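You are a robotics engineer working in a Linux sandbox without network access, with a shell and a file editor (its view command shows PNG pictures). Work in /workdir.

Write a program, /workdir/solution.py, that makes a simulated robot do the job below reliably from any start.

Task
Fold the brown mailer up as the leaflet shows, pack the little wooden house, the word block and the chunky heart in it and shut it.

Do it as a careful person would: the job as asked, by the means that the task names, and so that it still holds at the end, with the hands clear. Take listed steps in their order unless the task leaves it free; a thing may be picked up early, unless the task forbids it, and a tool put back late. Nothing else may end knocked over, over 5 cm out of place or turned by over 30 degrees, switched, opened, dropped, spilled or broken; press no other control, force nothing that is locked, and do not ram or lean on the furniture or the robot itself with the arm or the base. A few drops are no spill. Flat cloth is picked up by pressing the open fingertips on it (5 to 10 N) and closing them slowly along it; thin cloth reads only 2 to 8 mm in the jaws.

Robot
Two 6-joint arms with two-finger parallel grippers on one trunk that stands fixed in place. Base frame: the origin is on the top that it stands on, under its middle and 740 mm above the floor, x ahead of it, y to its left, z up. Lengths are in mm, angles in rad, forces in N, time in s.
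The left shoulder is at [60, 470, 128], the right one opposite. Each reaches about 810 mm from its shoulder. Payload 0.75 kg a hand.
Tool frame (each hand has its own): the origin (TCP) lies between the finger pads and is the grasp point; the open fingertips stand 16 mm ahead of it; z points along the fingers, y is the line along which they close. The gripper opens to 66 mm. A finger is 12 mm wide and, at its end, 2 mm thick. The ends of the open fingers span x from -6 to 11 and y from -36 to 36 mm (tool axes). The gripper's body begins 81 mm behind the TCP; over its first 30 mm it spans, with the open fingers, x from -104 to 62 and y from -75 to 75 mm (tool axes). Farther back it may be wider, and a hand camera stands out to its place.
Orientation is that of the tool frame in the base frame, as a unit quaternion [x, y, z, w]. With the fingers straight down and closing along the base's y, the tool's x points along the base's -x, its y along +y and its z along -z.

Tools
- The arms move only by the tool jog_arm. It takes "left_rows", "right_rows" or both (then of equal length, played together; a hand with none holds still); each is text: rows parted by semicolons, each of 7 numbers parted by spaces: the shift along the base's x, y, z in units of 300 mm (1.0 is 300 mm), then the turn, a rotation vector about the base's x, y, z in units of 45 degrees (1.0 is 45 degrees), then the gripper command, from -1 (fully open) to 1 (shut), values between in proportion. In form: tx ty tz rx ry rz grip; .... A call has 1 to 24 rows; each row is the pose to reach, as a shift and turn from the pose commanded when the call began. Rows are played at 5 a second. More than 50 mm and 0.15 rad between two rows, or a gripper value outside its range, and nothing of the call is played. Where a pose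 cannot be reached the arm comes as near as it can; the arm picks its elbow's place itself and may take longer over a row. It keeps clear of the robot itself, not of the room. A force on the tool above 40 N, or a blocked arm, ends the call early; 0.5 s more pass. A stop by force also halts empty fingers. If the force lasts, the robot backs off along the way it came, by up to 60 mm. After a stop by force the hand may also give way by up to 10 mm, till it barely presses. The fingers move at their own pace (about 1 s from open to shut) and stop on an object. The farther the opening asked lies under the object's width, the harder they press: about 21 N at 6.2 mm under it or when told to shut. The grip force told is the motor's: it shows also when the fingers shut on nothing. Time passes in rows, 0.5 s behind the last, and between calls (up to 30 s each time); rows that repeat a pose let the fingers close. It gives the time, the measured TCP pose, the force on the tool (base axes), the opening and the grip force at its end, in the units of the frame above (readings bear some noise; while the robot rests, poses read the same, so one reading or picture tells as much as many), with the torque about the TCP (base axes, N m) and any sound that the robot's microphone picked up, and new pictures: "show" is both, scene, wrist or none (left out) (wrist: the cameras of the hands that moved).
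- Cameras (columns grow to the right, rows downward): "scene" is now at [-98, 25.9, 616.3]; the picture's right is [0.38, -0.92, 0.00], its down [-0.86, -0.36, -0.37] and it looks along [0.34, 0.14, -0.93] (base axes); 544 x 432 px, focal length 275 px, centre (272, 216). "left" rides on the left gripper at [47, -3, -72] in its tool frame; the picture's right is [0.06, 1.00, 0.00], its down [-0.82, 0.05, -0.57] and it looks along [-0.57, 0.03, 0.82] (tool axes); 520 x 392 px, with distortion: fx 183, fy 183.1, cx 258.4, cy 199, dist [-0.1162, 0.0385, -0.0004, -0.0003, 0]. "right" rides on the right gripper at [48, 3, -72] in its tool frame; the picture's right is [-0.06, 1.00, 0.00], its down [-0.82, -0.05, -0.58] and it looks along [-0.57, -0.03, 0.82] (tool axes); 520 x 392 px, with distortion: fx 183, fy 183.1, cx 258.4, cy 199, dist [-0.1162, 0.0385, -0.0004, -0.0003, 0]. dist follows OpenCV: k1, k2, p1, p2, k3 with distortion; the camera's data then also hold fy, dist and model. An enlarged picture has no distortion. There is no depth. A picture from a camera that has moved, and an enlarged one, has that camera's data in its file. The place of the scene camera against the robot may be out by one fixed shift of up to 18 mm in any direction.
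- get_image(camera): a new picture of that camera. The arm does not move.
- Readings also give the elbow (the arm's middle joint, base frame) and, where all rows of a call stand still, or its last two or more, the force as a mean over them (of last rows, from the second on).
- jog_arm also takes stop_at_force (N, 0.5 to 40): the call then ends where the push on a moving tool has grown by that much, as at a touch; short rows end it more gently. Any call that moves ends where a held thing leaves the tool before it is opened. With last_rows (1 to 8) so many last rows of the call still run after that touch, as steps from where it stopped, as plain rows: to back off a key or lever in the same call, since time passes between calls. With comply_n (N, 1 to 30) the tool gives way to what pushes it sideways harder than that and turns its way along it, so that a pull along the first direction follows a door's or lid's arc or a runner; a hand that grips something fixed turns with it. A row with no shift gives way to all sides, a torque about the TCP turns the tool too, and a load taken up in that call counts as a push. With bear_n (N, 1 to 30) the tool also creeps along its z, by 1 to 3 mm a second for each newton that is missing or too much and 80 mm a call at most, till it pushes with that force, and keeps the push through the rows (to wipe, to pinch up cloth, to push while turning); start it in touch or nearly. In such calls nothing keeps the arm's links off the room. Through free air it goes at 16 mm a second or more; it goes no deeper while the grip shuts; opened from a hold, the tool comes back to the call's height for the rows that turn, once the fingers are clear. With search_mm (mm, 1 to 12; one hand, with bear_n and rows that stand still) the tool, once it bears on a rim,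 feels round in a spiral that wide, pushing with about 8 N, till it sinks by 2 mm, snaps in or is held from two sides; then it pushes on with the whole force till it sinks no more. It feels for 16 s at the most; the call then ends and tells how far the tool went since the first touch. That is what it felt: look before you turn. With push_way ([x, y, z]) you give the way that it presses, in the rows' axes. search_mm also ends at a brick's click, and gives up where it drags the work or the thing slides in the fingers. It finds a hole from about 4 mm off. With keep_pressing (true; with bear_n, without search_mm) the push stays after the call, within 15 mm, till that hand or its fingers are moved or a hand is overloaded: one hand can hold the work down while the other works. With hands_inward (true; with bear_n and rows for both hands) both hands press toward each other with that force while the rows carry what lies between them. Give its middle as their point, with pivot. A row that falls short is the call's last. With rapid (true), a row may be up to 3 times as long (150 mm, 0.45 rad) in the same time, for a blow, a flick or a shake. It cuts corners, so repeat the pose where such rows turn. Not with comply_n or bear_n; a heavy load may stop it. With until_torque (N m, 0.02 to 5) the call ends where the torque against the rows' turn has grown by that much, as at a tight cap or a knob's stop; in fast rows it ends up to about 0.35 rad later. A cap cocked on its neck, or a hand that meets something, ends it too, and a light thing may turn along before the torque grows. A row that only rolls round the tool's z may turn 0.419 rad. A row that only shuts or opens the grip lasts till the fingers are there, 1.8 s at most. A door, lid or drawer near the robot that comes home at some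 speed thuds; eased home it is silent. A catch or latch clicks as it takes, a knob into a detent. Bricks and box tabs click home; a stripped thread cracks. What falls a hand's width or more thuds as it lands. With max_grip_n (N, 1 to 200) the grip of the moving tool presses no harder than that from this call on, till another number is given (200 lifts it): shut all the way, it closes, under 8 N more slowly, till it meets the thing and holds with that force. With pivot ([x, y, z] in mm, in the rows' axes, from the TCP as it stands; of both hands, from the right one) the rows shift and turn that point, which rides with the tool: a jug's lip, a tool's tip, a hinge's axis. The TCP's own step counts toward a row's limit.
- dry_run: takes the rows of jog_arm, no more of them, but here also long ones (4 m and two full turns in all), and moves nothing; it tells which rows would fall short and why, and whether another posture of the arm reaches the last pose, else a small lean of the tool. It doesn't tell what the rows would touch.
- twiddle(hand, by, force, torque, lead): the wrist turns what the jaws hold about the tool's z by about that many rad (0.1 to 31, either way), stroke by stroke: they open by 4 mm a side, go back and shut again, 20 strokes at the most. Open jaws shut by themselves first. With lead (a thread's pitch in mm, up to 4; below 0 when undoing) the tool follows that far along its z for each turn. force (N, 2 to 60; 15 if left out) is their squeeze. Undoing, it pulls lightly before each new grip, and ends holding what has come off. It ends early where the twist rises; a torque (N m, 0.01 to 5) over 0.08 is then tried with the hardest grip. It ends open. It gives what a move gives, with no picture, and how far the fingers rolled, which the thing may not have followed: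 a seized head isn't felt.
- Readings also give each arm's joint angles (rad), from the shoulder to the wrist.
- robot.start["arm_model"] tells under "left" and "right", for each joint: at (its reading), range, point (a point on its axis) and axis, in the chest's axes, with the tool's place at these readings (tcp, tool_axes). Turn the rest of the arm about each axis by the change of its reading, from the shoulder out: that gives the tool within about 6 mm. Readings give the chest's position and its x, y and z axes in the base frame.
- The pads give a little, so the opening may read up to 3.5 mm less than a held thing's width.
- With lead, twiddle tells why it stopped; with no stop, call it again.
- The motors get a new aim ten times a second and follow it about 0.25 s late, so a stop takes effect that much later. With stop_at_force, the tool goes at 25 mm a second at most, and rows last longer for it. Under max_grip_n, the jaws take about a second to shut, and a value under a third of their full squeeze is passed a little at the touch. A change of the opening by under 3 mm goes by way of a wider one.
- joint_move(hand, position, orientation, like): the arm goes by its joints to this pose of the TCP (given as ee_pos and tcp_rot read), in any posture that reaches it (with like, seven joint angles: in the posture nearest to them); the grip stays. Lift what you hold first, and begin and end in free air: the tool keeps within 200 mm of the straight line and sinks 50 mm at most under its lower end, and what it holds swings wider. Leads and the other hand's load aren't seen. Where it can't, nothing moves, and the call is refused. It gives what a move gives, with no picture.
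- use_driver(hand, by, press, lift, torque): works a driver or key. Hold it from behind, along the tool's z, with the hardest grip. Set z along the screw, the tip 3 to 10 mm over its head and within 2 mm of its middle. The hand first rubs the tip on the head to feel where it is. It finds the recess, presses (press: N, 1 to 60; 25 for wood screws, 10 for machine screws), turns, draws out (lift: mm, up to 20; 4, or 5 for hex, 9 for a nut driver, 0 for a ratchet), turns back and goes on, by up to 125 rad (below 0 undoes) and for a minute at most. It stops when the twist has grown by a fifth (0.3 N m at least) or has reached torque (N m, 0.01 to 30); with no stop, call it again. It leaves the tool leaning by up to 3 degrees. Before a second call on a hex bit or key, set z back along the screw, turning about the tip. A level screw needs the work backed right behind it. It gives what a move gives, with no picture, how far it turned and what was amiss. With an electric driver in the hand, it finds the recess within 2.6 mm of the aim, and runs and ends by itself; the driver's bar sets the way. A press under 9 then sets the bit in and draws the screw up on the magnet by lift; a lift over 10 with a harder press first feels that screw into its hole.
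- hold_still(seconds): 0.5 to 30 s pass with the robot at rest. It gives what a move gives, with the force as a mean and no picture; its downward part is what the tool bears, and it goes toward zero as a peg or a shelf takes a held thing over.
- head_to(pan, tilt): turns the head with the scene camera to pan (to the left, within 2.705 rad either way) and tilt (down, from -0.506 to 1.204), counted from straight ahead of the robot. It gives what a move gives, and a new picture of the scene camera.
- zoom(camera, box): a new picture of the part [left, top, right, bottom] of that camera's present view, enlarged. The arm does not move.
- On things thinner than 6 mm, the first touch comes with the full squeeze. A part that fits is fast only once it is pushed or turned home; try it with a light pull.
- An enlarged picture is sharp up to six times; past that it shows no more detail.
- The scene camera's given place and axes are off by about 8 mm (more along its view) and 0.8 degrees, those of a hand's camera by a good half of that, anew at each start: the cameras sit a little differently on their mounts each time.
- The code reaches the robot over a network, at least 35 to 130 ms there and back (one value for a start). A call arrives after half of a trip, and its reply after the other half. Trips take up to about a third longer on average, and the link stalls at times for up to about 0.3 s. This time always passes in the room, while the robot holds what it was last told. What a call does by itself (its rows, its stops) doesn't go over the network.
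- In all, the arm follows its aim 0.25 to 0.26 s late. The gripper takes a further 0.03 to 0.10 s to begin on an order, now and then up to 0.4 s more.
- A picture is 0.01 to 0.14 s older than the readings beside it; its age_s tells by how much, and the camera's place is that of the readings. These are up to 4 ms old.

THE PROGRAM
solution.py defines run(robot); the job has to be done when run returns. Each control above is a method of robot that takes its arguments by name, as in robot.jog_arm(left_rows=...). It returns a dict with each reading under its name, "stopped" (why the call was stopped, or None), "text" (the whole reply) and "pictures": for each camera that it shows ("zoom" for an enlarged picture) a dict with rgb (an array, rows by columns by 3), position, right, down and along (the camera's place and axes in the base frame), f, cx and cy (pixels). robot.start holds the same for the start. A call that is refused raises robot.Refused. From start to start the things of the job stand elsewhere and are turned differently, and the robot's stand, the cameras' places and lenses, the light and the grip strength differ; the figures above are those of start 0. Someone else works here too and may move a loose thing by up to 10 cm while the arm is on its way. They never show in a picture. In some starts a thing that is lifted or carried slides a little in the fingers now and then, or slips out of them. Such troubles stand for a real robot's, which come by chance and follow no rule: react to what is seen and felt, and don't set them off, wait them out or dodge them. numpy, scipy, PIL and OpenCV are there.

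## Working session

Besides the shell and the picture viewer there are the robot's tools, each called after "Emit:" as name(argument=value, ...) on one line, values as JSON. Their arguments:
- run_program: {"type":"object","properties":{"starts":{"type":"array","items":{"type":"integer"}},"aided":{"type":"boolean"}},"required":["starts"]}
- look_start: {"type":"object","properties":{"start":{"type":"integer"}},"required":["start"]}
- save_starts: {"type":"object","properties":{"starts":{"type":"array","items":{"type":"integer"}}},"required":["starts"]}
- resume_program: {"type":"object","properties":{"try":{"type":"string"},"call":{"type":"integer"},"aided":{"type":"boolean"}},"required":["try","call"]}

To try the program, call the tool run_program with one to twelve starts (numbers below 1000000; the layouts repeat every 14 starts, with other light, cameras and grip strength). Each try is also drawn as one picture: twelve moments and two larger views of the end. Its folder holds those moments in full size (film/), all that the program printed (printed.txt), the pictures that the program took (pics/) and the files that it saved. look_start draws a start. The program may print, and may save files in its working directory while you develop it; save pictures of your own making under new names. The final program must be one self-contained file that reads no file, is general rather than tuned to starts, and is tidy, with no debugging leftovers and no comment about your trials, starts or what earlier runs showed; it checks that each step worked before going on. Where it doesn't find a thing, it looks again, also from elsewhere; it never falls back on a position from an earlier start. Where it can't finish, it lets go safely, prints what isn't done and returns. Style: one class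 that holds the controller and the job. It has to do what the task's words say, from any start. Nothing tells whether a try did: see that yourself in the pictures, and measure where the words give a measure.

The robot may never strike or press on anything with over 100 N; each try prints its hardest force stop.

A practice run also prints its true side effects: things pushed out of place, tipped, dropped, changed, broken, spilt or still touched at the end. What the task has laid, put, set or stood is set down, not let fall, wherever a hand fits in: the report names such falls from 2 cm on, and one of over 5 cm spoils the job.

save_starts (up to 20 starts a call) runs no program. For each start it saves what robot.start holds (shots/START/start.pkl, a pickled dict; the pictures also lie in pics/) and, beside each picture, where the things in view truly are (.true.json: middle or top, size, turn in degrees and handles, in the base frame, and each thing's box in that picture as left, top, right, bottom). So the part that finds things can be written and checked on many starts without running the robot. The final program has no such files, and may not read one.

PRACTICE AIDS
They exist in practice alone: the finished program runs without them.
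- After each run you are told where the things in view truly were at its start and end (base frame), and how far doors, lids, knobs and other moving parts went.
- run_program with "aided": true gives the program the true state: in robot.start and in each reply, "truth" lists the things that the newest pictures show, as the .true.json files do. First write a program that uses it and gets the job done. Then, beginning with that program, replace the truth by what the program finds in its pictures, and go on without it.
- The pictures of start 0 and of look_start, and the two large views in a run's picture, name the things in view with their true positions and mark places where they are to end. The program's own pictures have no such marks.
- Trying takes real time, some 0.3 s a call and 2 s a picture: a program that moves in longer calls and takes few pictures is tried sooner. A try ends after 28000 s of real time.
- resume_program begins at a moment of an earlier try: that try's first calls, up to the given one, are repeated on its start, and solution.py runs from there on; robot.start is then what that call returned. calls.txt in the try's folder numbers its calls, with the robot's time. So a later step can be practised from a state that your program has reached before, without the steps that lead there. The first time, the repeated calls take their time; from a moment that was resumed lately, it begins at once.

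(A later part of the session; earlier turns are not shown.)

```bash
cd /workdir && cat src/p0* src/p1*
```

```text
"""Folds the brown mailer, packs the three things in it and shuts it.

Lengths are in mm. Poses are 4 x 4 matrices. A hand's pose has the tool's axes and lies midway
between the ends of the fingers. The mailer's frame lies under the middle of its floor, with
y towards the lid. Its panels are described on the flat blank, and their angles are in degrees.
"""
import contextlib
import itertools
import math

import cv2
import numpy as np
from scipy.ndimage import gaussian_filter, map_coordinates, maximum_filter
from scipy.optimize import least_squares
from scipy.spatial.distance import cdist

HANDS = {'left': 1, 'right': -1}
JOINTS = [0, 1, 3, 4, 5, 6]
JOINT_PLAY = np.array([2.8, 8.5, 7.5, 3, 4.5, 2.8]) / 1e3
JOINT_PLAY_BY_LOAD = np.array([0, 10, 0, 0, 0, 0]) / 1e6
JOINT_SAG_BY_LOAD = np.array([0, 25, 12, 85, 70, 0]) / 1e6
JOINT_STIFFNESS = np.array([80, 400, 350, 30, 55, 15]) * 1e3
HAND_BOXES = (((-26, 26), (-32, 32), (-97, -66)), ((-20, 20), (-75, 75), (-127, -97)), ((35, 62), (-14, 14), (-101, -76)),
              ((-104, -60), (-22, 22), (-151, -101)), ((-32, 32), (-32, 32), (-240, -127)))
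HAND_GRAIN = 10
HAND_BODY = np.array([point for box in HAND_BOXES for point in itertools.product(
    *(np.linspace(low + HAND_GRAIN, high - HAND_GRAIN, (high - low) // 19) for low, high in box))])
MAST_LEAN = np.array([-0.15, 0.0])
MAST_RADIUS = 35
FINGER_END = 16
JAW = 66
CARD = 3
UP = np.array([0.0, 0.0, 1.0])
SIDES = (1, -1)
FRONT, BACK = -1, 1


def vec(*values):
    return np.array(values, float)


def unit(v):
    v = np.asarray(v, float)
    return v / np.linalg.norm(v, axis=-1, keepdims=True)


def rigid(point=(0, 0, 0), rotvec=(0, 0, 0)):
    pose = np.eye(4)
    pose[:3, :3] = cv2.Rodrigues(np.asarray(rotvec, float))[0]
    pose[:3, 3] = point
    return pose


def turn(axis, angle, point=(0, 0, 0)):
    pose = rigid(rotvec=np.asarray(axis) * angle)
    pose[:3, 3] = point - pose[:3, :3] @ point
    return pose


def apply(pose, points):
    return np.asarray(points, float) @ pose[:3, :3].T + pose[:3, 3]


def between(start, end):
    """The shift and the rotation vector that lead from one pose to another."""
    rotation = end[:3, :3] @ start[:3, :3].T
    angle = math.acos(np.clip((np.trace(rotation) - 1) / 2, -1, 1))
    skew = (rotation - rotation.T)[[2, 0, 1], [1, 2, 0]] / 2
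    rotvec = skew / np.sinc(angle / np.pi) if angle < 3 else cv2.Rodrigues(rotation)[0].ravel()
    return np.r_[end[:3, 3] - start[:3, 3], rotvec]


def shifted(pose, shift, rotvec=(0, 0, 0)):
    result = rigid(rotvec=rotvec) @ pose
    result[:3, 3] = pose[:3, 3] + shift
    return result


def tool(point, along, closing):
    """The pose of a hand whose fingers point along one direction and close along another."""
    z = unit(along)
    y = unit(closing - z * (z @ closing))
    return np.vstack([np.column_stack([np.cross(y, z), y, z, point]), [0, 0, 0, 1]])


def project(camera, points):
    local = (points - camera['position']) @ np.array([camera[k] for k in ('right', 'down', 'along')]).T
    x, y = np.moveaxis(local[..., :2] / np.maximum(local[..., 2:], 1), -1, 0)
    k1, k2, p1, p2, k3 = camera.get('dist', np.zeros(5))
    r2 = np.minimum(x * x + y * y, 9)
    k = 1 + r2 * (k1 + r2 * (k2 + r2 * k3))
    return np.stack([camera['cx'] + camera['f'] * (x * k + 2 * p1 * x * y + p2 * (r2 + 2 * x * x)),
                     camera['cy'] + camera.get('fy', camera['f']) * (y * k + p1 * (r2 + 2 * y * y) + 2 * p2 * x * y)], -1)


def carried(camera, motion):
    """The camera after a rigid motion."""
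    axes = {k: motion[:3, :3] @ camera[k] for k in ('right', 'down', 'along')}
    return {**camera, **axes, 'position': apply(motion, camera['position'])}


def peak(profiles, steps, span):
    """Where each profile has its highest peak, near ones preferred, and how high that is."""
    best = np.clip((profiles * np.exp(-0.5 * (steps / span) ** 2)).argmax(1), 1, len(steps) - 2)
    before, height, after = (profiles[np.arange(len(best)), best + k] for k in (-1, 0, 1))
    fraction = np.clip(0.5 * (before - after) / (before - 2 * height + after - 1e-9), -1, 1)
    return steps[best] + (steps[1] - steps[0]) * fraction, height


def convex(points):
    """The convex figure round some points: the outward normals of its sides and how far out these lie."""
    hull = cv2.convexHull(np.float32(points))[:, 0].astype(float)
    normals = unit(np.roll(hull, -1, 0) - hull)[:, ::-1] * (1, -1)
    return normals, (normals * hull).sum(1)


def outside(figure, points):
    """How far points lie outside a convex figure, seen from above."""
    return (points[..., :2] @ figure[0].T - figure[1]).max(-1)


def mirrored(half):
    return half + [(-x, y) for x, y in half[::-1]]


def blank_panels():
    """Each panel's parent, a point on its crease, the way out from the crease and its outline."""
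    def band(x0, y0, x1, y1):
        return [(x0, -y0), (x1, -y1), (x1, y1), (x0, y0)]

    wall = [(87.4, 52.5), (87.4, 109.7)]
    notch = [(10.8, 109.7), (9.4, 104.2), (5.4, 100.2), (1, 98.8)]
    ear = [(87.4, 55.7), (131.5, 55.7), (135.4, 59.6), (135.4, 91.8), (111, 106), (87.4, 107.5)]
    wing = [(79.5, 112.5), (87, 113.5), (103, 122), (114, 135), (126.7, 156), (126.7, 187.5), (79.5, 204)]
    panels = {
        'floor': (None, (0, 0), (0, 0), band(-90.7, 52.5, 90.7, 52.5)),
        ('wall', FRONT): ('floor', (0, -52.5), (0, -1), [(x, -y) for x, y in mirrored(wall + notch)]),
        ('wall', BACK): ('floor', (0, 52.5), (0, 1), mirrored(wall)),
        'lid': (('wall', BACK), (0, 109.7), (0, 1), mirrored([(79.5, 109.7), (79.5, 210.8)])),
        'tuck': ('lid', (0, 210.8), (0, 1),
                 mirrored([(74.3, 210.8), (74.3, 238), (71, 250), (62.5, 258.3), (51, 261.4)]))}
    for s in SIDES:
        for name, parent, x, outline in (
                (('outer', s), 'floor', 90.7, band(90.7, 54.2, 147.8, 54.2)),
                (('top', s), ('outer', s), 147.8, band(147.8, 49.8, 154.4, 49.8)),
                (('inner', s), ('top', s), 154.4, band(154.4, 49.4, 208.8, 47)),
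                (('ear', s, FRONT), ('wall', FRONT), 87.4, [(x, -y) for x, y in ear]),
                (('ear', s, BACK), ('wall', BACK), 87.4, ear),
                (('wing', s), 'lid', 79.5, wing)):
            panels[name] = (parent, (s * x, 0), (s, 0), [(s * x, y) for x, y in outline])
    result = {}
    for name, (parent, crease, out, outline) in panels.items():
        outline = np.array(outline, float)
        if cv2.contourArea(outline.astype(np.float32), True) < 0:
            outline = outline[::-1]
        result[name] = {'parent': parent, 'crease': vec(*crease, CARD / 2), 'out': vec(*out, 0), 'outline': outline,
                        'axis': np.cross(vec(*out, 0), UP), 'figure': convex(outline)}
    return result


PANELS = blank_panels()


def flap(side, outer, roll):
    """The angles of a side flap's three creases."""
    return {('outer', side): outer, ('top', side): roll / 2, ('inner', side): roll / 2}


def contains(outline, points):
    """Which of the points lie in a polygon."""
    a, b = outline, np.roll(outline, -1, 0)
    x, y = points[:, :1], points[:, 1:2]
    crosses = (a[:, 1] > y) != (b[:, 1] > y)
    return (crosses & (x < a[:, 0] + (y - a[:, 1]) * (b[:, 0] - a[:, 0]) / (b[:, 1] - a[:, 1] + 1e-9))).sum(1) % 2 == 1


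def blank_edges(step=4):
    """Points along the cut edges of the flat blank: panel, point, outward normal, is it a crease."""
    slots = [np.array([(81.5, 16.5), (81.5, 38.6), (86.2, 38.6), (86.2, 16.5)])[::sx * sy] * (sx, sy)
             for sx in SIDES for sy in SIDES]
    rings = [(name, panel['outline']) for name, panel in PANELS.items()] + [('floor', slot) for slot in slots]
    names, points, normals = [], [], []
    for name, ring in rings:
        for a, b in zip(ring, np.roll(ring, -1, 0)):
            length = np.linalg.norm(b - a)
            count = int(length / step) if length > 6 else 0
            for t in (np.arange(count) + 0.5) / max(count, 1):
                names.append(list(PANELS).index(name))
                points.append([*(a + (b - a) * t), CARD])
                normals.append([(b - a)[1] / length, (a - b)[0] / length, 0])
    names, points, normals = np.array(names), np.array(points), np.array(normals)
    beyond = (points + 0.3 * normals)[:, :2]
    joined = np.any([contains(p['outline'], beyond) & (names != i) for i, p in enumerate(PANELS.values())], 0)
    return names, points, normals, joined, (normals * np.array([p['out'] for p in PANELS.values()])[names]).sum(1) < -0.99


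EDGE_PANEL, EDGE_POINT, EDGE_NORMAL, EDGE_JOINED, EDGE_CREASE = blank_edges()

# The things to pack, seen from above and gripped along x: the outline, dark marks, the mix of red, green
# and blue in which each stands out, and its place in the mailer.
THING_HEIGHT = 16
THINGS = {
    'chunky heart': {
        'outline': np.array(mirrored([(0.5, -22.5), (21.5, 1), (25, 10), (21.3, 19), (12.3, 22.5), (4.6, 20), (0.5, 14)]))[:, ::-1],
        'marks': [], 'colour': vec(1, -1.7, 0.7), 'slot': vec(2, -12)},
    'little wooden house': {
        'outline': np.array(mirrored([(19, -28), (19, 9.5), (0.5, 28)])),
        'marks': [mirrored([(5, -26.5), (5, -9)]), mirrored([(6, 1), (6, 13)])], 'colour': vec(0.2, -0.4, 0.8), 'slot': vec(-47, 13)},
    'word block': {
        'outline': np.array(mirrored([(17, -30), (17, 18), (8.5, 30)])),
        'marks': [], 'colour': vec(-0.7, 0, 0.7), 'slot': vec(49, 13)}}
TRAY_FLOOR = 5


class Failed(Exception):
    """A step of the job could not be done."""


class MailerJob:
    """The controller of the two arms, what they know of the mailer, and the job."""

    def __init__(self, robot):
        self.robot = robot
        self.reply = robot.start
        self.model = {h: self.read_model(robot.start['arm_model'][h]) for h in HANDS}
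        self.offset = {h: np.zeros(6) for h in HANDS}
        self.mount = {h: np.zeros(6) for h in (*HANDS, 'scene')}
        self.bias = {h: np.zeros(6) for h in HANDS}
        self.slack = {h: np.zeros(6) for h in HANDS}
        self.aim = {h: self.joints(h) for h in HANDS}
        self.wanted = dict(self.aim)
        self.opening = {h: JAW for h in HANDS}
        self.view = robot.start['pictures']['scene']
        self.place = np.eye(4)
        self.angles = {name: 0.0 for name in PANELS}

    # Kinematics

    def read_model(self, model):
        chest = vec(*self.reply['chest position'])
        end = tool(chest + model['tcp'], model['tool_axes'][2], vec(*model['tool_axes'][1]))
        return {'at': np.array(model['at'])[JOINTS], 'range': np.array(model['range'])[JOINTS],
                'point': np.array(model['point'])[JOINTS] + chest, 'axis': unit(np.array(model['axis'])[JOINTS]),
                'end': end @ rigid((0, 0, FINGER_END))}

    def forward(self, hand, q):
        """The hand's pose, the Jacobian and the joints' places."""
        model, pose, axes, points = self.model[hand], np.eye(4), [], []
        for axis, point, angle in zip(model['axis'], model['point'], q - model['at']):
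            axes.append(pose[:3, :3] @ axis)
            points.append(apply(pose, point))
            pose = pose @ turn(axis, angle, point)
        pose, axes, points = pose @ model['end'], np.array(axes), np.array(points)
        return pose, np.vstack([np.cross(axes, pose[:3, 3] - points).T, axes.T]), points

    def inverse(self, hand, pose, q):
        weight = vec(1, 1, 1, 200, 200, 200)
        for _ in range(60):
            now, jacobian, _ = self.forward(hand, q)
            error, jacobian = between(now, pose) * weight, jacobian * weight[:, None]
            if np.linalg.norm(error) < 0.05:
                break
            step = np.linalg.solve(jacobian.T @ jacobian + 25 * np.eye(6), jacobian.T @ error)
            q = q + step * min(1, 0.3 / np.abs(step).max())
        return q

    def posture(self, hand, poses):
        """How awkward a path is at best (over 1: not to be tried), and the joint angles that it begins with."""
        wrist = apply(poses[0], (0, 0, -216)) - self.model[hand]['point'][1]
        q = self.inverse(hand, poses[0], vec(-math.atan2(wrist[1], wrist[0]), 0, 1.6, 0, 1, 0))
        flipped = self.inverse(hand, poses[0], q * vec(1, 1, 1, 1, -1, 1) + vec(0, 0, 0, np.pi, 0, np.pi))
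        starts = (np.array([q, flipped]) + np.pi) % (2 * np.pi) - np.pi
        return min(((self.strain(hand, poses, q), q) for q in starts), key=lambda choice: choice[0])

    def strain(self, hand, poses, q):
        """Grows near the joints' ends, with a straight wrist or elbow, near the mast and with the elbow far out."""
        limits, bend, worst = self.model[hand]['range'], np.sign(q[4]), 0
        for pose in poses:
            q = self.inverse(hand, pose, q)
            now, _, points = self.forward(hand, q)
            body = apply(pose, HAND_BODY)
            mast = np.linalg.norm(body[:, :2] - np.outer(body[:, 2], MAST_LEAN), axis=1) - HAND_GRAIN
            margins = (np.minimum(q - limits[:, 0], limits[:, 1] - q).min() / 0.1, bend * q[4] / 0.15, q[2] / 0.35,
                       (mast.min() - MAST_RADIUS) / 20)
            worst = max(worst, 1 / max(min(margins), 1e-3), np.abs(between(now, pose)[:3]).max(),
                        (abs(points[2, 1]) - 490) / 30)
        return worst + (abs(q[3]) + abs(q[5])) / 50

    # Readings

    def read_pose(self, hand):
        x, y, z, w = self.reply[hand + '_tcp_rot']
        size = math.hypot(x, y, z)
        rotvec = vec(x, y, z) / max(size, 1e-9) * 2 * math.atan2(size, w)
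        return rigid(self.reply[hand + '_ee_pos'], rotvec) @ rigid((0, 0, FINGER_END))

    def joints(self, hand):
        return self.inverse(hand, self.read_pose(hand), np.array(self.reply[hand + '_joint angles'])[JOINTS])

    def pose(self, hand):
        """Where the hand truly is."""
        return self.forward(hand, self.joints(hand) + self.offset[hand])[0]

    def goal(self, hand):
        """Where the hand was last sent."""
        return self.forward(hand, self.wanted[hand] + self.offset[hand])[0]

    def force(self, hand):
        return vec(*self.reply[hand + '_ft_force'])

    def width(self, hand):
        return self.reply[hand + '_width']

    # Motion

    def move(self, hand, path, step=15, free=True, push=None, openings=None):
        """Leads a hand through a pose or a list of them, and its fingers through the openings.

        The joints' play is taken up in advance. A push is a force that the hand is to exert.
        """
        path = path if isinstance(path, list) else [path]
        poses, widths = [self.goal(hand)], [self.opening[hand]]
        for target, width in zip(path, widths * len(path) if openings is None else openings):
            start, change = poses[-1], between(poses[-1], target)
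            count = max(1, math.ceil(max(np.linalg.norm(change[:3]) / step, np.linalg.norm(change[3:]) / 0.07)))
            poses += [shifted(start, change[:3] * i / count, change[3:] * i / count) for i in range(1, count + 1)]
            widths += list(np.linspace(widths[-1], width, count + 1)[1:])
        self.follow(hand, self.lead(hand, poses[1:], free, push), widths[1:])
        if free:
            self.bias[hand] += 0.6 * (self.wanted[hand] - self.joints(hand))

    def follow(self, hand, aims, openings):
        """Plays a list of joint commands, in rows that are short enough."""
        rows = [np.r_[self.aim[hand], self.opening[hand]]]
        for row in np.column_stack([aims, openings]):
            size = np.abs(row - rows[-1]) @ vec(1.7, 1.7, 1.3, 1, 1, 1, 0)
            rows += list(np.linspace(rows[-1], row, 2 + int(size / 0.12))[1:])
        for first in range(1, len(rows), 24):
            self.play({hand: rows[first:first + 24]})

    def lead(self, hand, poses, free, push):
        """The joint commands that bring the hand to these poses."""
        aims, before = [], self.joints(hand) if free else self.wanted[hand]
        for pose in poses:
            q = self.inverse(hand, pose, self.wanted[hand] + self.offset[hand]) - self.offset[hand]
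            aims.append(self.allow_for(hand, q, q - before, push(pose) if callable(push) else push))
            before = q
        return aims

    def allow_for(self, hand, q, change, push=None):
        """The command under which the joints come to rest at q, for all their sag and play."""
        pose, jacobian, points = self.forward(hand, q)
        weights = ((points[1] + points[2]) / 2, (points[2] + points[4]) / 2, apply(pose, (0, 0, -130)))
        load = np.array([sum(np.cross(UP, weight - points[i]) @ jacobian[3:, i] for weight in weights[i // 2:])
                         for i in range(6)])
        self.slack[hand] = np.clip(self.slack[hand] + change / 0.005, -1, 1)
        self.wanted[hand] = q
        aim = q + self.bias[hand] - JOINT_SAG_BY_LOAD * load + (JOINT_PLAY + JOINT_PLAY_BY_LOAD * abs(load)) * self.slack[hand]
        return aim if push is None else aim + jacobian[:3].T @ push / JOINT_STIFFNESS

    def play(self, aims):
        """Plays one call. Each row holds a joint command and an opening."""
        rows, scale = {}, np.repeat([300, np.pi / 4], 3)
        for hand, path in aims.items():
            start, *ends = (self.forward(hand, q[:6])[0] @ rigid((0, 0, -FINGER_END)) for q in [self.aim[hand], *path])
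            rows[hand + '_rows'] = ';'.join(' '.join(f'{v:.5f}' for v in (*between(start, end) / scale, 1 - 2 * q[6] / JAW))
                                            for end, q in zip(ends, path))
            self.aim[hand], self.opening[hand] = path[-1][:6], path[-1][6]
        self.reply = self.robot.jog_arm(**rows)
        self.check_stop(aims)

    def check_stop(self, hands):
        """After a stop the robot's command is the measured pose again, and the step is over."""
        if self.reply['stopped'] or any(words in self.reply['text'] for words in ('out of reach', 'stopped in')):
            for hand in HANDS if self.reply['stopped'] else hands:
                self.aim[hand] = self.wanted[hand] = self.joints(hand)
                self.slack[hand] = np.zeros(6)
            raise Failed(self.reply['stopped'] or 'a pose was out of reach')

    def settle(self, hand, within=1.5):
        """Corrects a free hand until it is where it was sent."""
        for _ in range(3):
            if np.linalg.norm(between(self.pose(hand), self.goal(hand))[:3]) > within:
                self.move(hand, self.goal(hand))

    def swing_to(self, hand, q):
        """Takes a hand through free air by its joints. The wrist passes its straight pose at the parking place only."""
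        q, before = q - self.offset[hand], self.wanted[hand]
        self.bias[hand] = np.zeros(6)
        if q[4] * before[4] < 0:
            relay = self.relay(hand, q if q[4] < 0 else before)
            first, second = (np.r_[relay[:4], math.copysign(relay[4], end[4]), relay[5]] for end in (before, q))
            self.follow(hand, [first], [self.opening[hand]])
            self.wanted[hand] = first
            self.send(hand, second)
            before = second
        self.follow(hand, [self.allow_for(hand, q, q - before)], [self.opening[hand]])

    def relay(self, hand, q):
        """The joint angles at the parking place from which a hand can swing to q."""
        parking = self.parking(hand)
        return parking if q[4] > 0 else np.r_[parking[:3], q[3], -0.35, q[5]]

    def send(self, hand, aim):
        """Gives a joint command outright, where rows only tell the change."""
        target = self.forward(hand, aim)[0] @ rigid((0, 0, -FINGER_END))
        rotvec = between(np.eye(4), target)[3:]
        angle = np.linalg.norm(rotvec)
        try:
            self.reply = self.robot.joint_move(
                hand=hand, position=target[:3, 3].tolist(), like=np.insert(aim, 2, 0).tolist(),
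                orientation=[*(rotvec / angle * math.sin(angle / 2)).tolist(), math.cos(angle / 2)])
        except self.robot.Refused as refusal:
            self.wanted[hand] = self.joints(hand)
            raise Failed(f'the {hand} arm could not swing round') from refusal
        self.aim[hand] = aim
        self.check_stop([hand])

    def grip(self, hand, opening):
        """Moves the fingers alone. Whatever ends that call early does no harm."""
        with contextlib.suppress(Failed):
            self.play({hand: [np.r_[self.aim[hand], opening]] * 2})

    def parking(self, hand):
        side = HANDS[hand]
        return self.posture(hand, [tool(vec(270, side * 370, 200), vec(0, 0, -1), vec(0.45 * side, 1, 0))])[1]

    def park(self, hand):
        self.swing_to(hand, self.parking(hand))
        self.send(hand, self.aim[hand])
```

```bash
cd /workdir && cat src/p2.py src/p2b.py src/p2c.py
```

```text
    # The mailer's shape

    def frames(self, angles=None, place=None):
        """The poses that carry each panel from the flat blank to where it is."""
        angles = {**self.angles, **(angles or {})}
        frames = {None: self.place if place is None else place}
        for name, panel in PANELS.items():
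            frames[name] = frames[panel['parent']] @ turn(panel['axis'], math.radians(angles[name]), panel['crease'])
        del frames[None]
        return frames

    def on_panel(self, name, angle, reach, along=0, off=0):
        """A point on a panel's outer face, or off it, when the panel stands at this angle."""
        panel = PANELS[name]
        point = panel['crease'] + panel['out'] * reach + np.abs(panel['axis']) * along - UP * (CARD / 2 + off)
        return apply(self.frames({name: angle})[name], point)

    def at(self, *point):
        return apply(self.place, point)

    def way(self, *direction):
        return self.place[:3, :3] @ direction

    # Pictures

    def corrected(self, shot, mount=None, offset=None):
        """A picture's camera, freed of the errors of its mount and of the joints."""
        name, picture, q = shot
        mount = self.mount[name] if mount is None else mount
        if name == 'scene':
            head = np.vstack([np.column_stack([q[k] for k in ('right', 'down', 'along', 'position')]), [0, 0, 0, 1]])
            return carried(picture, head @ rigid(mount[:3], mount[3:]) @ np.linalg.inv(head))
        read = self.forward(name, q)[0]
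        true = self.forward(name, q + (self.offset[name] if offset is None else offset))[0]
        lens = rigid((47, 0, -88))
        return carried(picture, true @ lens @ rigid(mount[:3], mount[3:]) @ np.linalg.inv(read @ lens))

    def hand_shot(self, hand):
        self.reply = self.robot.hold_still(seconds=0.5)
        return hand, self.robot.get_image(camera=hand)['pictures'][hand], self.joints(hand)

    def face(self, point):
        pan = math.atan2(point[1], point[0] + 110)
        tilt = min(1.2, math.atan2(620 - point[2], math.hypot(point[0] + 95, point[1])))
        self.reply = self.robot.head_to(pan=pan, tilt=tilt)
        self.view = self.reply['pictures']['scene']
        return 'scene', self.view, self.view

    def scene_shot(self, point, reach):
        """An enlarged picture of what lies within reach of a point."""
        camera = self.corrected(('scene', self.view, self.view))
        size = vec(*self.view['rgb'].shape[1::-1])
        half = size / size[1] * min(size[1] / 2, camera['f'] * reach / ((point - camera['position']) @ camera['along']))
        middle = np.clip(project(camera, point), half, size - half)
        box = np.r_[middle - half, middle + half].round().astype(int).tolist()
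        return 'scene', self.robot.zoom(camera='scene', box=box)['pictures']['zoom'], self.view

    @staticmethod
    def from_above(camera, middle, reach, grain, height=0):
        """The picture laid on a level plane: rows run along x, columns along y."""
        steps = np.arange(-reach, reach + 1e-6, grain)
        x, y = np.meshgrid(middle[0] + steps, middle[1] + steps, indexing='ij')
        points = np.stack([x, y, np.full_like(x, height)], -1)
        uv = project(camera, points).astype(np.float32) - 0.5
        return cv2.remap(camera['rgb'], uv[..., 0], uv[..., 1], cv2.INTER_LINEAR).astype(np.float32), points

    def find_blank(self, camera):
        """Searches the table for the brown shape of the flat blank. Tells how well it matches."""
        grain, reach = 4, 280
        rgb, points = self.from_above(camera, (150, 0), 600, grain)
        lit = rgb.sum(2) > 120
        warmth = np.log((rgb[..., 0] + 5) / (rgb[..., 2] + 5))
        table = np.percentile(warmth[lit & (np.abs(points[..., 0] - 120) < 150)], 40)
        brown = (np.clip((warmth - table - 0.12) / 0.15, 0, 1) * lit).astype(np.float32)
        best = (-1, None)
        for yaw in np.radians(np.arange(0, 360, 3)):
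            shape = np.zeros((2 * reach // grain + 1,) * 2, np.uint8)
            for panel in PANELS.values():
                corners = (panel['outline'] @ rigid(rotvec=UP * yaw)[:2, :2].T + reach) / grain
                cv2.fillPoly(shape, [corners[:, ::-1].round().astype(np.int32)], 1)
            inner, outer = (change(shape, np.ones((13, 13), np.uint8)).astype(np.float32) for change in (cv2.erode, cv2.dilate))
            pattern = (shape - 0.7 * inner) / (shape - 0.7 * inner).sum() - (outer - shape) / (outer - shape).sum()
            _, score, _, (column, row) = cv2.minMaxLoc(cv2.matchTemplate(brown, pattern, cv2.TM_CCORR))
            if score > best[0]:
                best = (score, rigid(points[row + reach // grain, column + reach // grain], UP * yaw))
        self.place = best[1]
        return best[0]

    # Calibration on the flat blank

    def match_blank(self, camera):
        """Finds the flat blank's rim in a picture: points on the blank, their pixels and the rim's normals there."""
        flat, outward = EDGE_POINT[~EDGE_JOINED], EDGE_NORMAL[~EDGE_JOINED]
        points, outward = apply(self.place, flat), outward @ self.place[:3, :3].T
        rgb = camera['rgb'].astype(float)
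        warmth, size = rgb[..., 0] - rgb[..., 2], vec(*rgb.shape[1::-1])
        box = np.ones((7, 7), np.uint8)
        dark = cv2.dilate(cv2.morphologyEx((rgb.sum(2) < 170).astype(np.uint8), cv2.MORPH_OPEN, box), box)

        def nudged(x):
            return carried(camera, rigid(x[:3]) @ turn(x[3:], 1 / 200, camera['position']))

        x = np.zeros(6)
        for span in (24, 24, 16, 10, 6, 4, 3, 3):
            now = nudged(x)
            uv = project(now, points)
            normal = unit((project(now, points + np.cross(UP, outward)) - uv)[:, ::-1] * (1, -1) + 1e-9)
            normal *= np.sign(((project(now, points + outward) - uv) * normal).sum(1))[:, None]
            steps = np.arange(-span, span + 0.1, 0.5)
            lines = np.moveaxis(uv[:, None] + normal[:, None] * steps[:, None] - 0.5, -1, 0)[::-1]
            values = map_coordinates(gaussian_filter(warmth, max(0.5, span / 14)), lines, order=1, mode='nearest')
            fall = (values[:, :-2] - values[:, 2:]) * (1 - map_coordinates(dark, lines[..., 1:-1], order=0, mode='nearest'))
            where, height = peak(fall, steps[1:-1], span)
            seen = ((unit(points - now['position']) @ now['along'] > 0.45) & (height > (2.5 if span > 8 else 5))
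                    & (np.abs(uv - size / 2) < size / 2 - 5).all(1))
            if seen.sum() < 40:
                return None
            pixels, normal = (uv + normal * where[:, None])[seen], normal[seen]
            fit = least_squares(lambda x: np.r_[((project(nudged(x), points[seen]) - pixels) * normal).sum(1), x * 0.02],
                                x, loss='cauchy', f_scale=max(0.4, span / 7))
            x = fit.x
        good = np.abs(fit.fun[:-6]) < 0.8
        return (flat[seen][good], pixels[good], normal[good]) if good.sum() > 60 and good.mean() > 0.6 else None

    def adjust(self, matches):
        """Fits the blank's place, the cameras' mounts and the joints' offsets to the matched rims."""
        spread = np.r_[50, 50, 0.2, np.tile(np.repeat([6, 0.012], 3), 3), np.full(12, 0.025)]
        place = self.place

        def unpack(x):
            x = x * spread
            return (shifted(place, (x[0], x[1], 0), UP * x[2]), dict(zip(self.mount, x[3:21].reshape(3, 6))),
                    dict(zip(HANDS, x[21:].reshape(2, 6))))

        def errors(x):
            blank, mount, offset = unpack(x)
            return np.concatenate([
                ((project(self.corrected(shot, mount[shot[0]], offset.get(shot[0])), apply(blank, flat)) - pixels) * normal).sum(1)
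                * min(1, 500 / shot[1]['f']) for shot, (flat, pixels, normal) in matches] + [x * 2])

        fit = least_squares(errors, np.zeros(len(spread)), loss='soft_l1')
        self.place, self.mount, self.offset = unpack(fit.x)
        return np.array([np.sqrt(np.mean(part ** 2)) for part in np.split(fit.fun, np.cumsum([len(m[0]) for _, m in matches]))[:-1]])

    def calibration_poses(self, hand):
        side = HANDS[hand]
        middle = vec(np.clip(self.place[0, 3], 190, 250), np.clip(self.place[1, 3], -60, 60), 0)
        for point, along, housing in (((20, 110, 110), (0, -0.1), (0, -1)), ((60, 30, 80), (-0.6, 0), (-1, -0.3)),
                                      ((90, 70, 70), (0, 0), (-1, 0)), ((0, -20, 90), (-0.3, 0.3), (1, -0.2)),
                                      ((-10, 130, 70), (0.4, -0.5), (1, -0.5)), ((0, 170, 70), (-0.3, -0.4), (-0.2, -1)),
                                      ((40, -40, 80), (0, -0.5), (-1, 0)), ((10, 40, 150), (0.1, 0.2), (0.3, -1))):
            flip = vec(1, side, 1)
            along = vec(*along, -1) * flip
            yield tool(middle + point * flip, along, np.cross(vec(*housing, 0) * flip, along))

    def calibrate(self):
        for hand in sorted(HANDS, key=lambda h: abs(self.pose(h)[1, 3])):
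            self.park(hand)
        if self.find_blank(self.corrected(self.face(vec(150, 0, 0)))) < 0.3:
            raise Failed('the flat mailer was not found')
        shots = [self.scene_shot(self.at(0, 50, 0), 250)]
        for hand in HANDS:
            for pose in self.calibration_poses(hand):
                strain, q = self.posture(hand, [pose])
                if strain < 1:
                    self.swing_to(hand, q)
                    shots.append(self.hand_shot(hand))
            self.park(hand)
        matches = [(shot, self.match_blank(self.corrected(shot))) for shot in shots]
        self.note([(s[0][0], m and len(m[0])) for s, m in matches])
        matches = [m for m in matches if m[1]]
        self.note(self.adjust(matches))


    # Following the mailer as it is folded

    @staticmethod
    def edge_maps(camera):
        """Per pixel: is it not a hand's, how much it looks like cut card, and the slopes of light and of hue."""
        rgb = np.log(camera['rgb'] + np.float32(8))
        light, warmth, box = rgb.mean(2), rgb[..., 0] - rgb[..., 2], np.ones((7, 7), np.uint8)
        hand = ((light < np.percentile(light, 70) - 0.65) & (warmth < np.percentile(warmth, 90) - 0.35)).astype(np.uint8)
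        clear = 1 - cv2.dilate(cv2.morphologyEx(hand, cv2.MORPH_OPEN, box), box)
        clear[[0, -1]] = clear[:, [0, -1]] = 0
        flutes = gaussian_filter(np.clip((cv2.morphologyEx(light, cv2.MORPH_CLOSE, box) - light - 0.2) / 0.6, 0, 1), 1.2)
        slopes = [gaussian_filter(c, 1, order=order) for c in (light, 1.5 * warmth) for order in ((0, 1), (1, 0))]
        return np.dstack([clear, flutes, *slopes]).astype(np.float32)

    def edges_seen(self, camera, angles, place, without=()):
        """The edges in view: their panels, points on the blank, pixels, normals there, weights, and which show flutes."""
        frames = np.array(list(self.frames(angles, place).values()))
        back = np.linalg.inv(frames)
        eye = back[:, :3, :3] @ camera['position'] + back[:, :3, 3]
        sight = unit(eye[EDGE_PANEL] - EDGE_POINT)
        cut = ~EDGE_JOINED & ((sight * EDGE_NORMAL).sum(1) > 0.3)
        flat = EDGE_POINT - np.outer(np.where(cut, 1, 1 - np.sign(sight[:, 2])), UP * CARD / 2)
        points, ahead = (np.einsum('nij,nj->ni', frames[EDGE_PANEL, :3, :3], p) + frames[EDGE_PANEL, :3, 3]
                         for p in (flat, flat + np.cross(UP, EDGE_NORMAL)))
        bend = np.array([abs({**self.angles, **angles}[name]) for name in PANELS])
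        seen = ~EDGE_JOINED | (bend[EDGE_PANEL] > 30) & EDGE_CREASE
        for i, (name, panel) in enumerate(PANELS.items()):
            if name in without:
                seen &= EDGE_PANEL != i
                continue
            local = apply(back[i], points)
            share = (CARD / 2 - local[:, 2]) / (eye[i, 2] - local[:, 2])
            behind = np.flatnonzero((share > 0.004) & (share < 1) & (EDGE_PANEL != i))
            crossing = local[behind, :2] + share[behind, None] * (eye[i, :2] - local[behind, :2])
            seen[behind] &= outside(panel['figure'], crossing) > 1.2
        uv = project(camera, points[seen])
        tangent = project(camera, ahead[seen]) - uv
        weight = np.linalg.norm(tangent, axis=1) * np.where(EDGE_JOINED[seen], 0.4, 1)
        return EDGE_PANEL[seen], flat[seen], uv, unit(tangent[:, ::-1] * (1, -1) + 1e-9), weight, cut[seen]

    @staticmethod
    def edge_strength(maps, uv, normal, cut, steps):
        """How clear the edges are at steps across them (1: clear), and whether the picture shows these places."""
        lines = (uv[:, None] + normal[:, None] * steps[:, None] - 0.5).astype(np.float32)
        values = [cv2.remap(part, lines[..., 0], lines[..., 1], cv2.INTER_LINEAR) for part in (maps[..., :2], maps[..., 2:])]
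        across = (values[1].reshape(*lines.shape[:2], 2, 2) * normal[:, None, None]).sum(-1)
        step = np.linalg.norm(across, axis=-1) / 0.06
        return np.where(cut[:, None], values[0][..., 1] / 0.22, step), values[0][..., 0].min(1) > 0.9

    def evidence(self, camera, maps, angles, without=()):
        """The length of the edges that the picture bears out, less a share for those that it does not."""
        _, _, uv, normal, weight, cut = self.edges_seen(camera, angles, self.place, without)
        strength, shown = self.edge_strength(maps, uv, normal, cut, vec(-1.3, 0, 1.3))
        cells = np.c_[np.round(uv / 3), np.round(np.abs(normal[:, 0]) * 1.5)] @ (4096, 4, 1)
        _, cell, crowd = np.unique(cells, return_inverse=True, return_counts=True)
        return (shown * weight * (np.minimum(strength.max(1), 1) / crowd[cell] ** 0.5 - 0.35)).sum()

    def refine(self, camera, maps, spans):
        """Fits the mailer's place and angles to the edges nearby. Tells the share of them that was found."""
        names = list(PANELS)[1:]
        for span in spans:
            panel, flat, uv, normal, weight, cut = self.edges_seen(camera, {}, self.place)
            steps = np.arange(-span - 0.5, span + 0.6, 0.5)
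            strength, shown = self.edge_strength(maps, uv, normal, cut, steps)
            where, height = peak(strength, steps, span)
            found = shown & (height > 0.4) & (np.abs(where) < span)
            pixels, trust = uv + normal * where[:, None], np.sqrt(weight * np.clip(height, 0, 1)) * found

            def state(x):
                return {name: self.angles[name] + a for name, a in zip(names, x[3:])}, self.place @ rigid((*x[:2], 0), UP * x[2] / 100)

            def errors(x):
                frames = np.array(list(self.frames(*state(x)).values()))[panel]
                points = np.einsum('nij,nj->ni', frames[:, :3, :3], flat) + frames[:, :3, 3]
                return np.r_[((project(camera, points) - pixels) * normal).sum(1) * trust, x[:3] * 0.1, x[3:] * 0.6]

            fit = least_squares(errors, np.zeros(3 + len(names)), loss='cauchy', f_scale=span / 4, max_nfev=6)
            angles, self.place = state(fit.x)
            self.angles.update(angles)
            self.lay_flat()
        return (weight * (found & (np.abs(where) < 1.2))).sum() / max((weight * shown).sum(), 200)

    def lay_flat(self):
        """No panel goes through the table."""
        for name, panel in list(PANELS.items())[1:]:
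            while apply(self.frames()[name], np.insert(panel['outline'], 2, 0, 1))[:, 2].min() < -0.5 and self.angles[name] < 0:
                self.angles[name] = min(0, self.angles[name] + 1)

    def scan_crease(self, camera, maps, name, low, high):
        now = self.angles[name]
        choices = np.arange(low, high + 0.1, 1 if name in (('wall', BACK), 'lid') else 2.5)
        scores = [self.evidence(camera, maps, {name: a}) - abs(a - now) * 0.03 for a in choices]
        self.angles[name] = float(choices[np.argmax(scores)])

    def scan_flap(self, camera, maps, side):
        """Finds first the outer wall of a side flap and then how far the rest is rolled."""
        names, outers = list(flap(side, 0, 0)), np.arange(0, 91, 1.5)
        scores = np.array([self.evidence(camera, maps, flap(side, a, 0), names[1:]) for a in outers])
        peaks = sorted(np.flatnonzero(scores == maximum_filter(scores, 5)), key=lambda i: -scores[i])[:2]
        shapes = [flap(side, a, roll) for a in {*outers[peaks], 90} for roll in range(0, 181, 4)]
        self.angles.update(max(shapes, key=lambda shape: self.evidence(camera, maps, shape)))

    def scan_place(self, camera, maps, reach, swing):
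        """Searches the table nearby for the mailer in the shape that it is thought to have."""
        grain = max(2, reach / 25)
        size = 2 * int(grain * 0.7) + 1
        slopes = maps[..., 2:].reshape(*maps.shape[:2], 2, 2)
        ways = [vec(math.cos(a), math.sin(a)) for a in np.arange(8) * np.pi / 8]
        layers = [np.linalg.norm(slopes @ way, axis=-1) / 0.08 for way in ways] + [maps[..., 1] / 0.22]
        layers = np.array([(np.minimum(cv2.dilate(layer, np.ones((size, size))), 1) - 0.3) * (maps[..., 0] > 0.9) for layer in layers])
        panel, flat, _, _, weight, cut = (part[::2] for part in self.edges_seen(camera, {}, self.place))
        shifts = np.array([(x, y, 0) for x in np.arange(-reach, reach + 1, grain) for y in np.arange(-reach, reach + 1, grain)])
        best = []
        for yaw in np.arange(-swing, swing + 1e-6, grain / 170):
            place = self.place @ rigid(rotvec=UP * yaw)
            frames = np.array(list(self.frames({}, place).values()))[panel]
            points = np.einsum('nij,nj->ni', frames[:, :3, :3], flat) + frames[:, :3, 3]
            tangent = np.diff(project(camera, points), axis=0, append=0)
            layer = np.where(cut, 8, np.round(np.arctan2(-tangent[:, 0], tangent[:, 1]) * 8 / np.pi).astype(int) % 8)
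            uv = np.clip(project(camera, points + shifts[:, None]), 0, vec(*maps.shape[1::-1]) - 1).astype(int)
            scores = layers[layer, uv[..., 1], uv[..., 0]] @ weight
            best.append((scores.max(), shifted(place, shifts[scores.argmax()])))
        self.place = max(best, key=lambda choice: choice[0])[1]

    def track(self, camera, ranges, reach, swing):
        maps = self.edge_maps(camera)
        self.scan_place(camera, maps, reach, swing)
        for side in SIDES:
            if ('outer', side) in ranges:
                self.scan_flap(camera, maps, side)
        for _ in range(2):
            for name in list(PANELS)[1:]:
                if name in ranges and name not in {**flap(1, 0, 0), **flap(-1, 0, 0)}:
                    self.scan_crease(camera, maps, name, *ranges[name])
            share = self.refine(camera, maps, (4, 2.5, 2))
        return share

    def look(self, *changed):
        """Follows the mailer in a new picture, and searches for it if it is not where it was.

        The creases named may be far from the angles that they are thought to have.
        """
        place, angles = self.place, dict(self.angles)
        near = {name: (max(-5, angles[name] - 45), angles[name] + 35) for name in changed}
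        wide = {**{name: (max(-5, angle - 25), angle + 25) for name, angle in angles.items() if angle > 10}, **near}
        best = (0, place, angles)
        for attempt, (ranges, reach, swing) in enumerate(((near, 12, 0.07), (wide, 35, 0.3), (wide, 140, 0.8))):
            self.place, self.angles = place, dict(angles)
            if reach > 50:
                camera = self.corrected(self.scene_shot(self.at(0, 25, 50), 310))
                self.scan_place(camera, self.edge_maps(camera), reach, swing)
                reach, swing = 12, 0.07
            if attempt != 1:
                camera = self.corrected(self.scene_shot(self.at(0, 25, 50), 195))
            share = self.track(camera, ranges, reach, swing)
            best = max(best, (share, self.place, self.angles), key=lambda choice: choice[0])
            if share > 0.8:
                break
        self.share, self.place, self.angles = best
        if self.share < 0.6:
            self.place, self.angles = place, angles
            raise Failed('the mailer could not be made out')
        return camera

    # The table and the things on it

    def survey(self, camera):
        """Finds the tray and the floor beyond the table. The leaflet stands behind the flat blank."""
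        grain = 4
        rgb, points = self.from_above(camera, (150, 0), 560, grain)
        flat = apply(np.linalg.inv(self.place), points)
        beside = np.min([outside(panel['figure'], flat) for panel in PANELS.values()], 0)
        lit = (rgb.sum(2) > 120) & (beside > 8)
        colour = np.log(cv2.GaussianBlur(rgb, (3, 3), 0) + 5)
        colour -= np.median(colour[lit & (beside < 40)], 0)
        figures = []
        for mix, least, area in (((-0.6, 1, -0.4), 0.07, 12000), ((1, 0, -1), 0.2, 40000)):
            mask = cv2.morphologyEx((lit & (colour @ mix > least)).astype(np.uint8), cv2.MORPH_OPEN, np.ones((3, 3)))
            _, labels, stats, _ = cv2.connectedComponentsWithStats(mask)
            large = np.flatnonzero(stats[1:, cv2.CC_STAT_AREA] * grain ** 2 > area) + 1
            figures.append(points[np.isin(labels, large)][:, :2])
        green, floor = figures
        if not len(green):
            raise Failed('the tray was not found')
        self.tray_middle = vec(*green.mean(0), 0)
        self.tray = convex(cv2.boxPoints(cv2.minAreaRect(np.float32(green))))
        self.void = convex(floor if len(floor) else [(2000, 0), (2100, 0), (2100, 100)])
        self.leaflet = convex(apply(self.place, [(x, y, 0) for x in (-260, 260) for y in (280, 500)])[:, :2])

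    def ground(self, point):
        """The height of what a thing rests on at this point."""
        if outside(PANELS['floor']['figure'], apply(np.linalg.inv(self.place), point)) < 0:
            return CARD
        return TRAY_FLOOR if outside(self.tray, point) < 0 else 0

    def match_thing(self, camera, name, middle, reach, grain, yaws):
        """How well a thing's shape fits a picture at best, and the pose of its top there."""
        thing, half = THINGS[name], round(44 / grain)
        rgb, points = self.from_above(camera, middle, reach + half * grain, grain, self.ground(middle) + THING_HEIGHT)
        image = (np.log(rgb + 20) @ thing['colour']).astype(np.float32)
        image -= image.mean()
        ring = cv2.getStructuringElement(cv2.MORPH_ELLIPSE, (2 * round(6 / grain) + 1,) * 2)
        best = (-1, None)
        for yaw in yaws:
            shape = np.zeros((2 * half + 1,) * 2, np.uint8)
            for i, outline in enumerate([thing['outline'], *thing['marks']]):
                corners = (outline @ rigid(rotvec=UP * yaw)[:2, :2].T / grain + half)[:, ::-1]
                cv2.fillPoly(shape, [(corners * 16).round().astype(np.int32)], 0 if i else 255, cv2.LINE_AA, 4)
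            near = cv2.dilate((shape > 0).astype(np.float32), ring)
            near /= near.sum()
            pattern = shape - (shape * near).sum()
            pattern = (pattern * near / np.sqrt((pattern ** 2 * near).sum())).astype(np.float32)
            fit, mean, square = (cv2.matchTemplate(*pair, cv2.TM_CCORR) for pair in ((image, pattern), (image, near), (image ** 2, near)))
            _, score, _, (column, row) = cv2.minMaxLoc(fit / np.sqrt(square - mean ** 2 + 0.05 ** 2))
            if score > best[0]:
                best = (score, rigid(points[row + half, column + half], UP * yaw))
        return best

    def locate(self, camera, name, middle, reach):
        """The pose of a thing's top within reach of a point, or None if the picture does not show it."""
        _, pose = self.match_thing(camera, name, middle, reach, 2, np.radians(np.arange(0, 360, 10)))
        yaws = math.atan2(pose[1, 0], pose[0, 0]) + np.radians(np.arange(-10, 11, 2))
        score, pose = self.match_thing(camera, name, pose[:3, 3], 6, 0.6, yaws)
        self.score = score
        return pose if score > 0.6 else None
```

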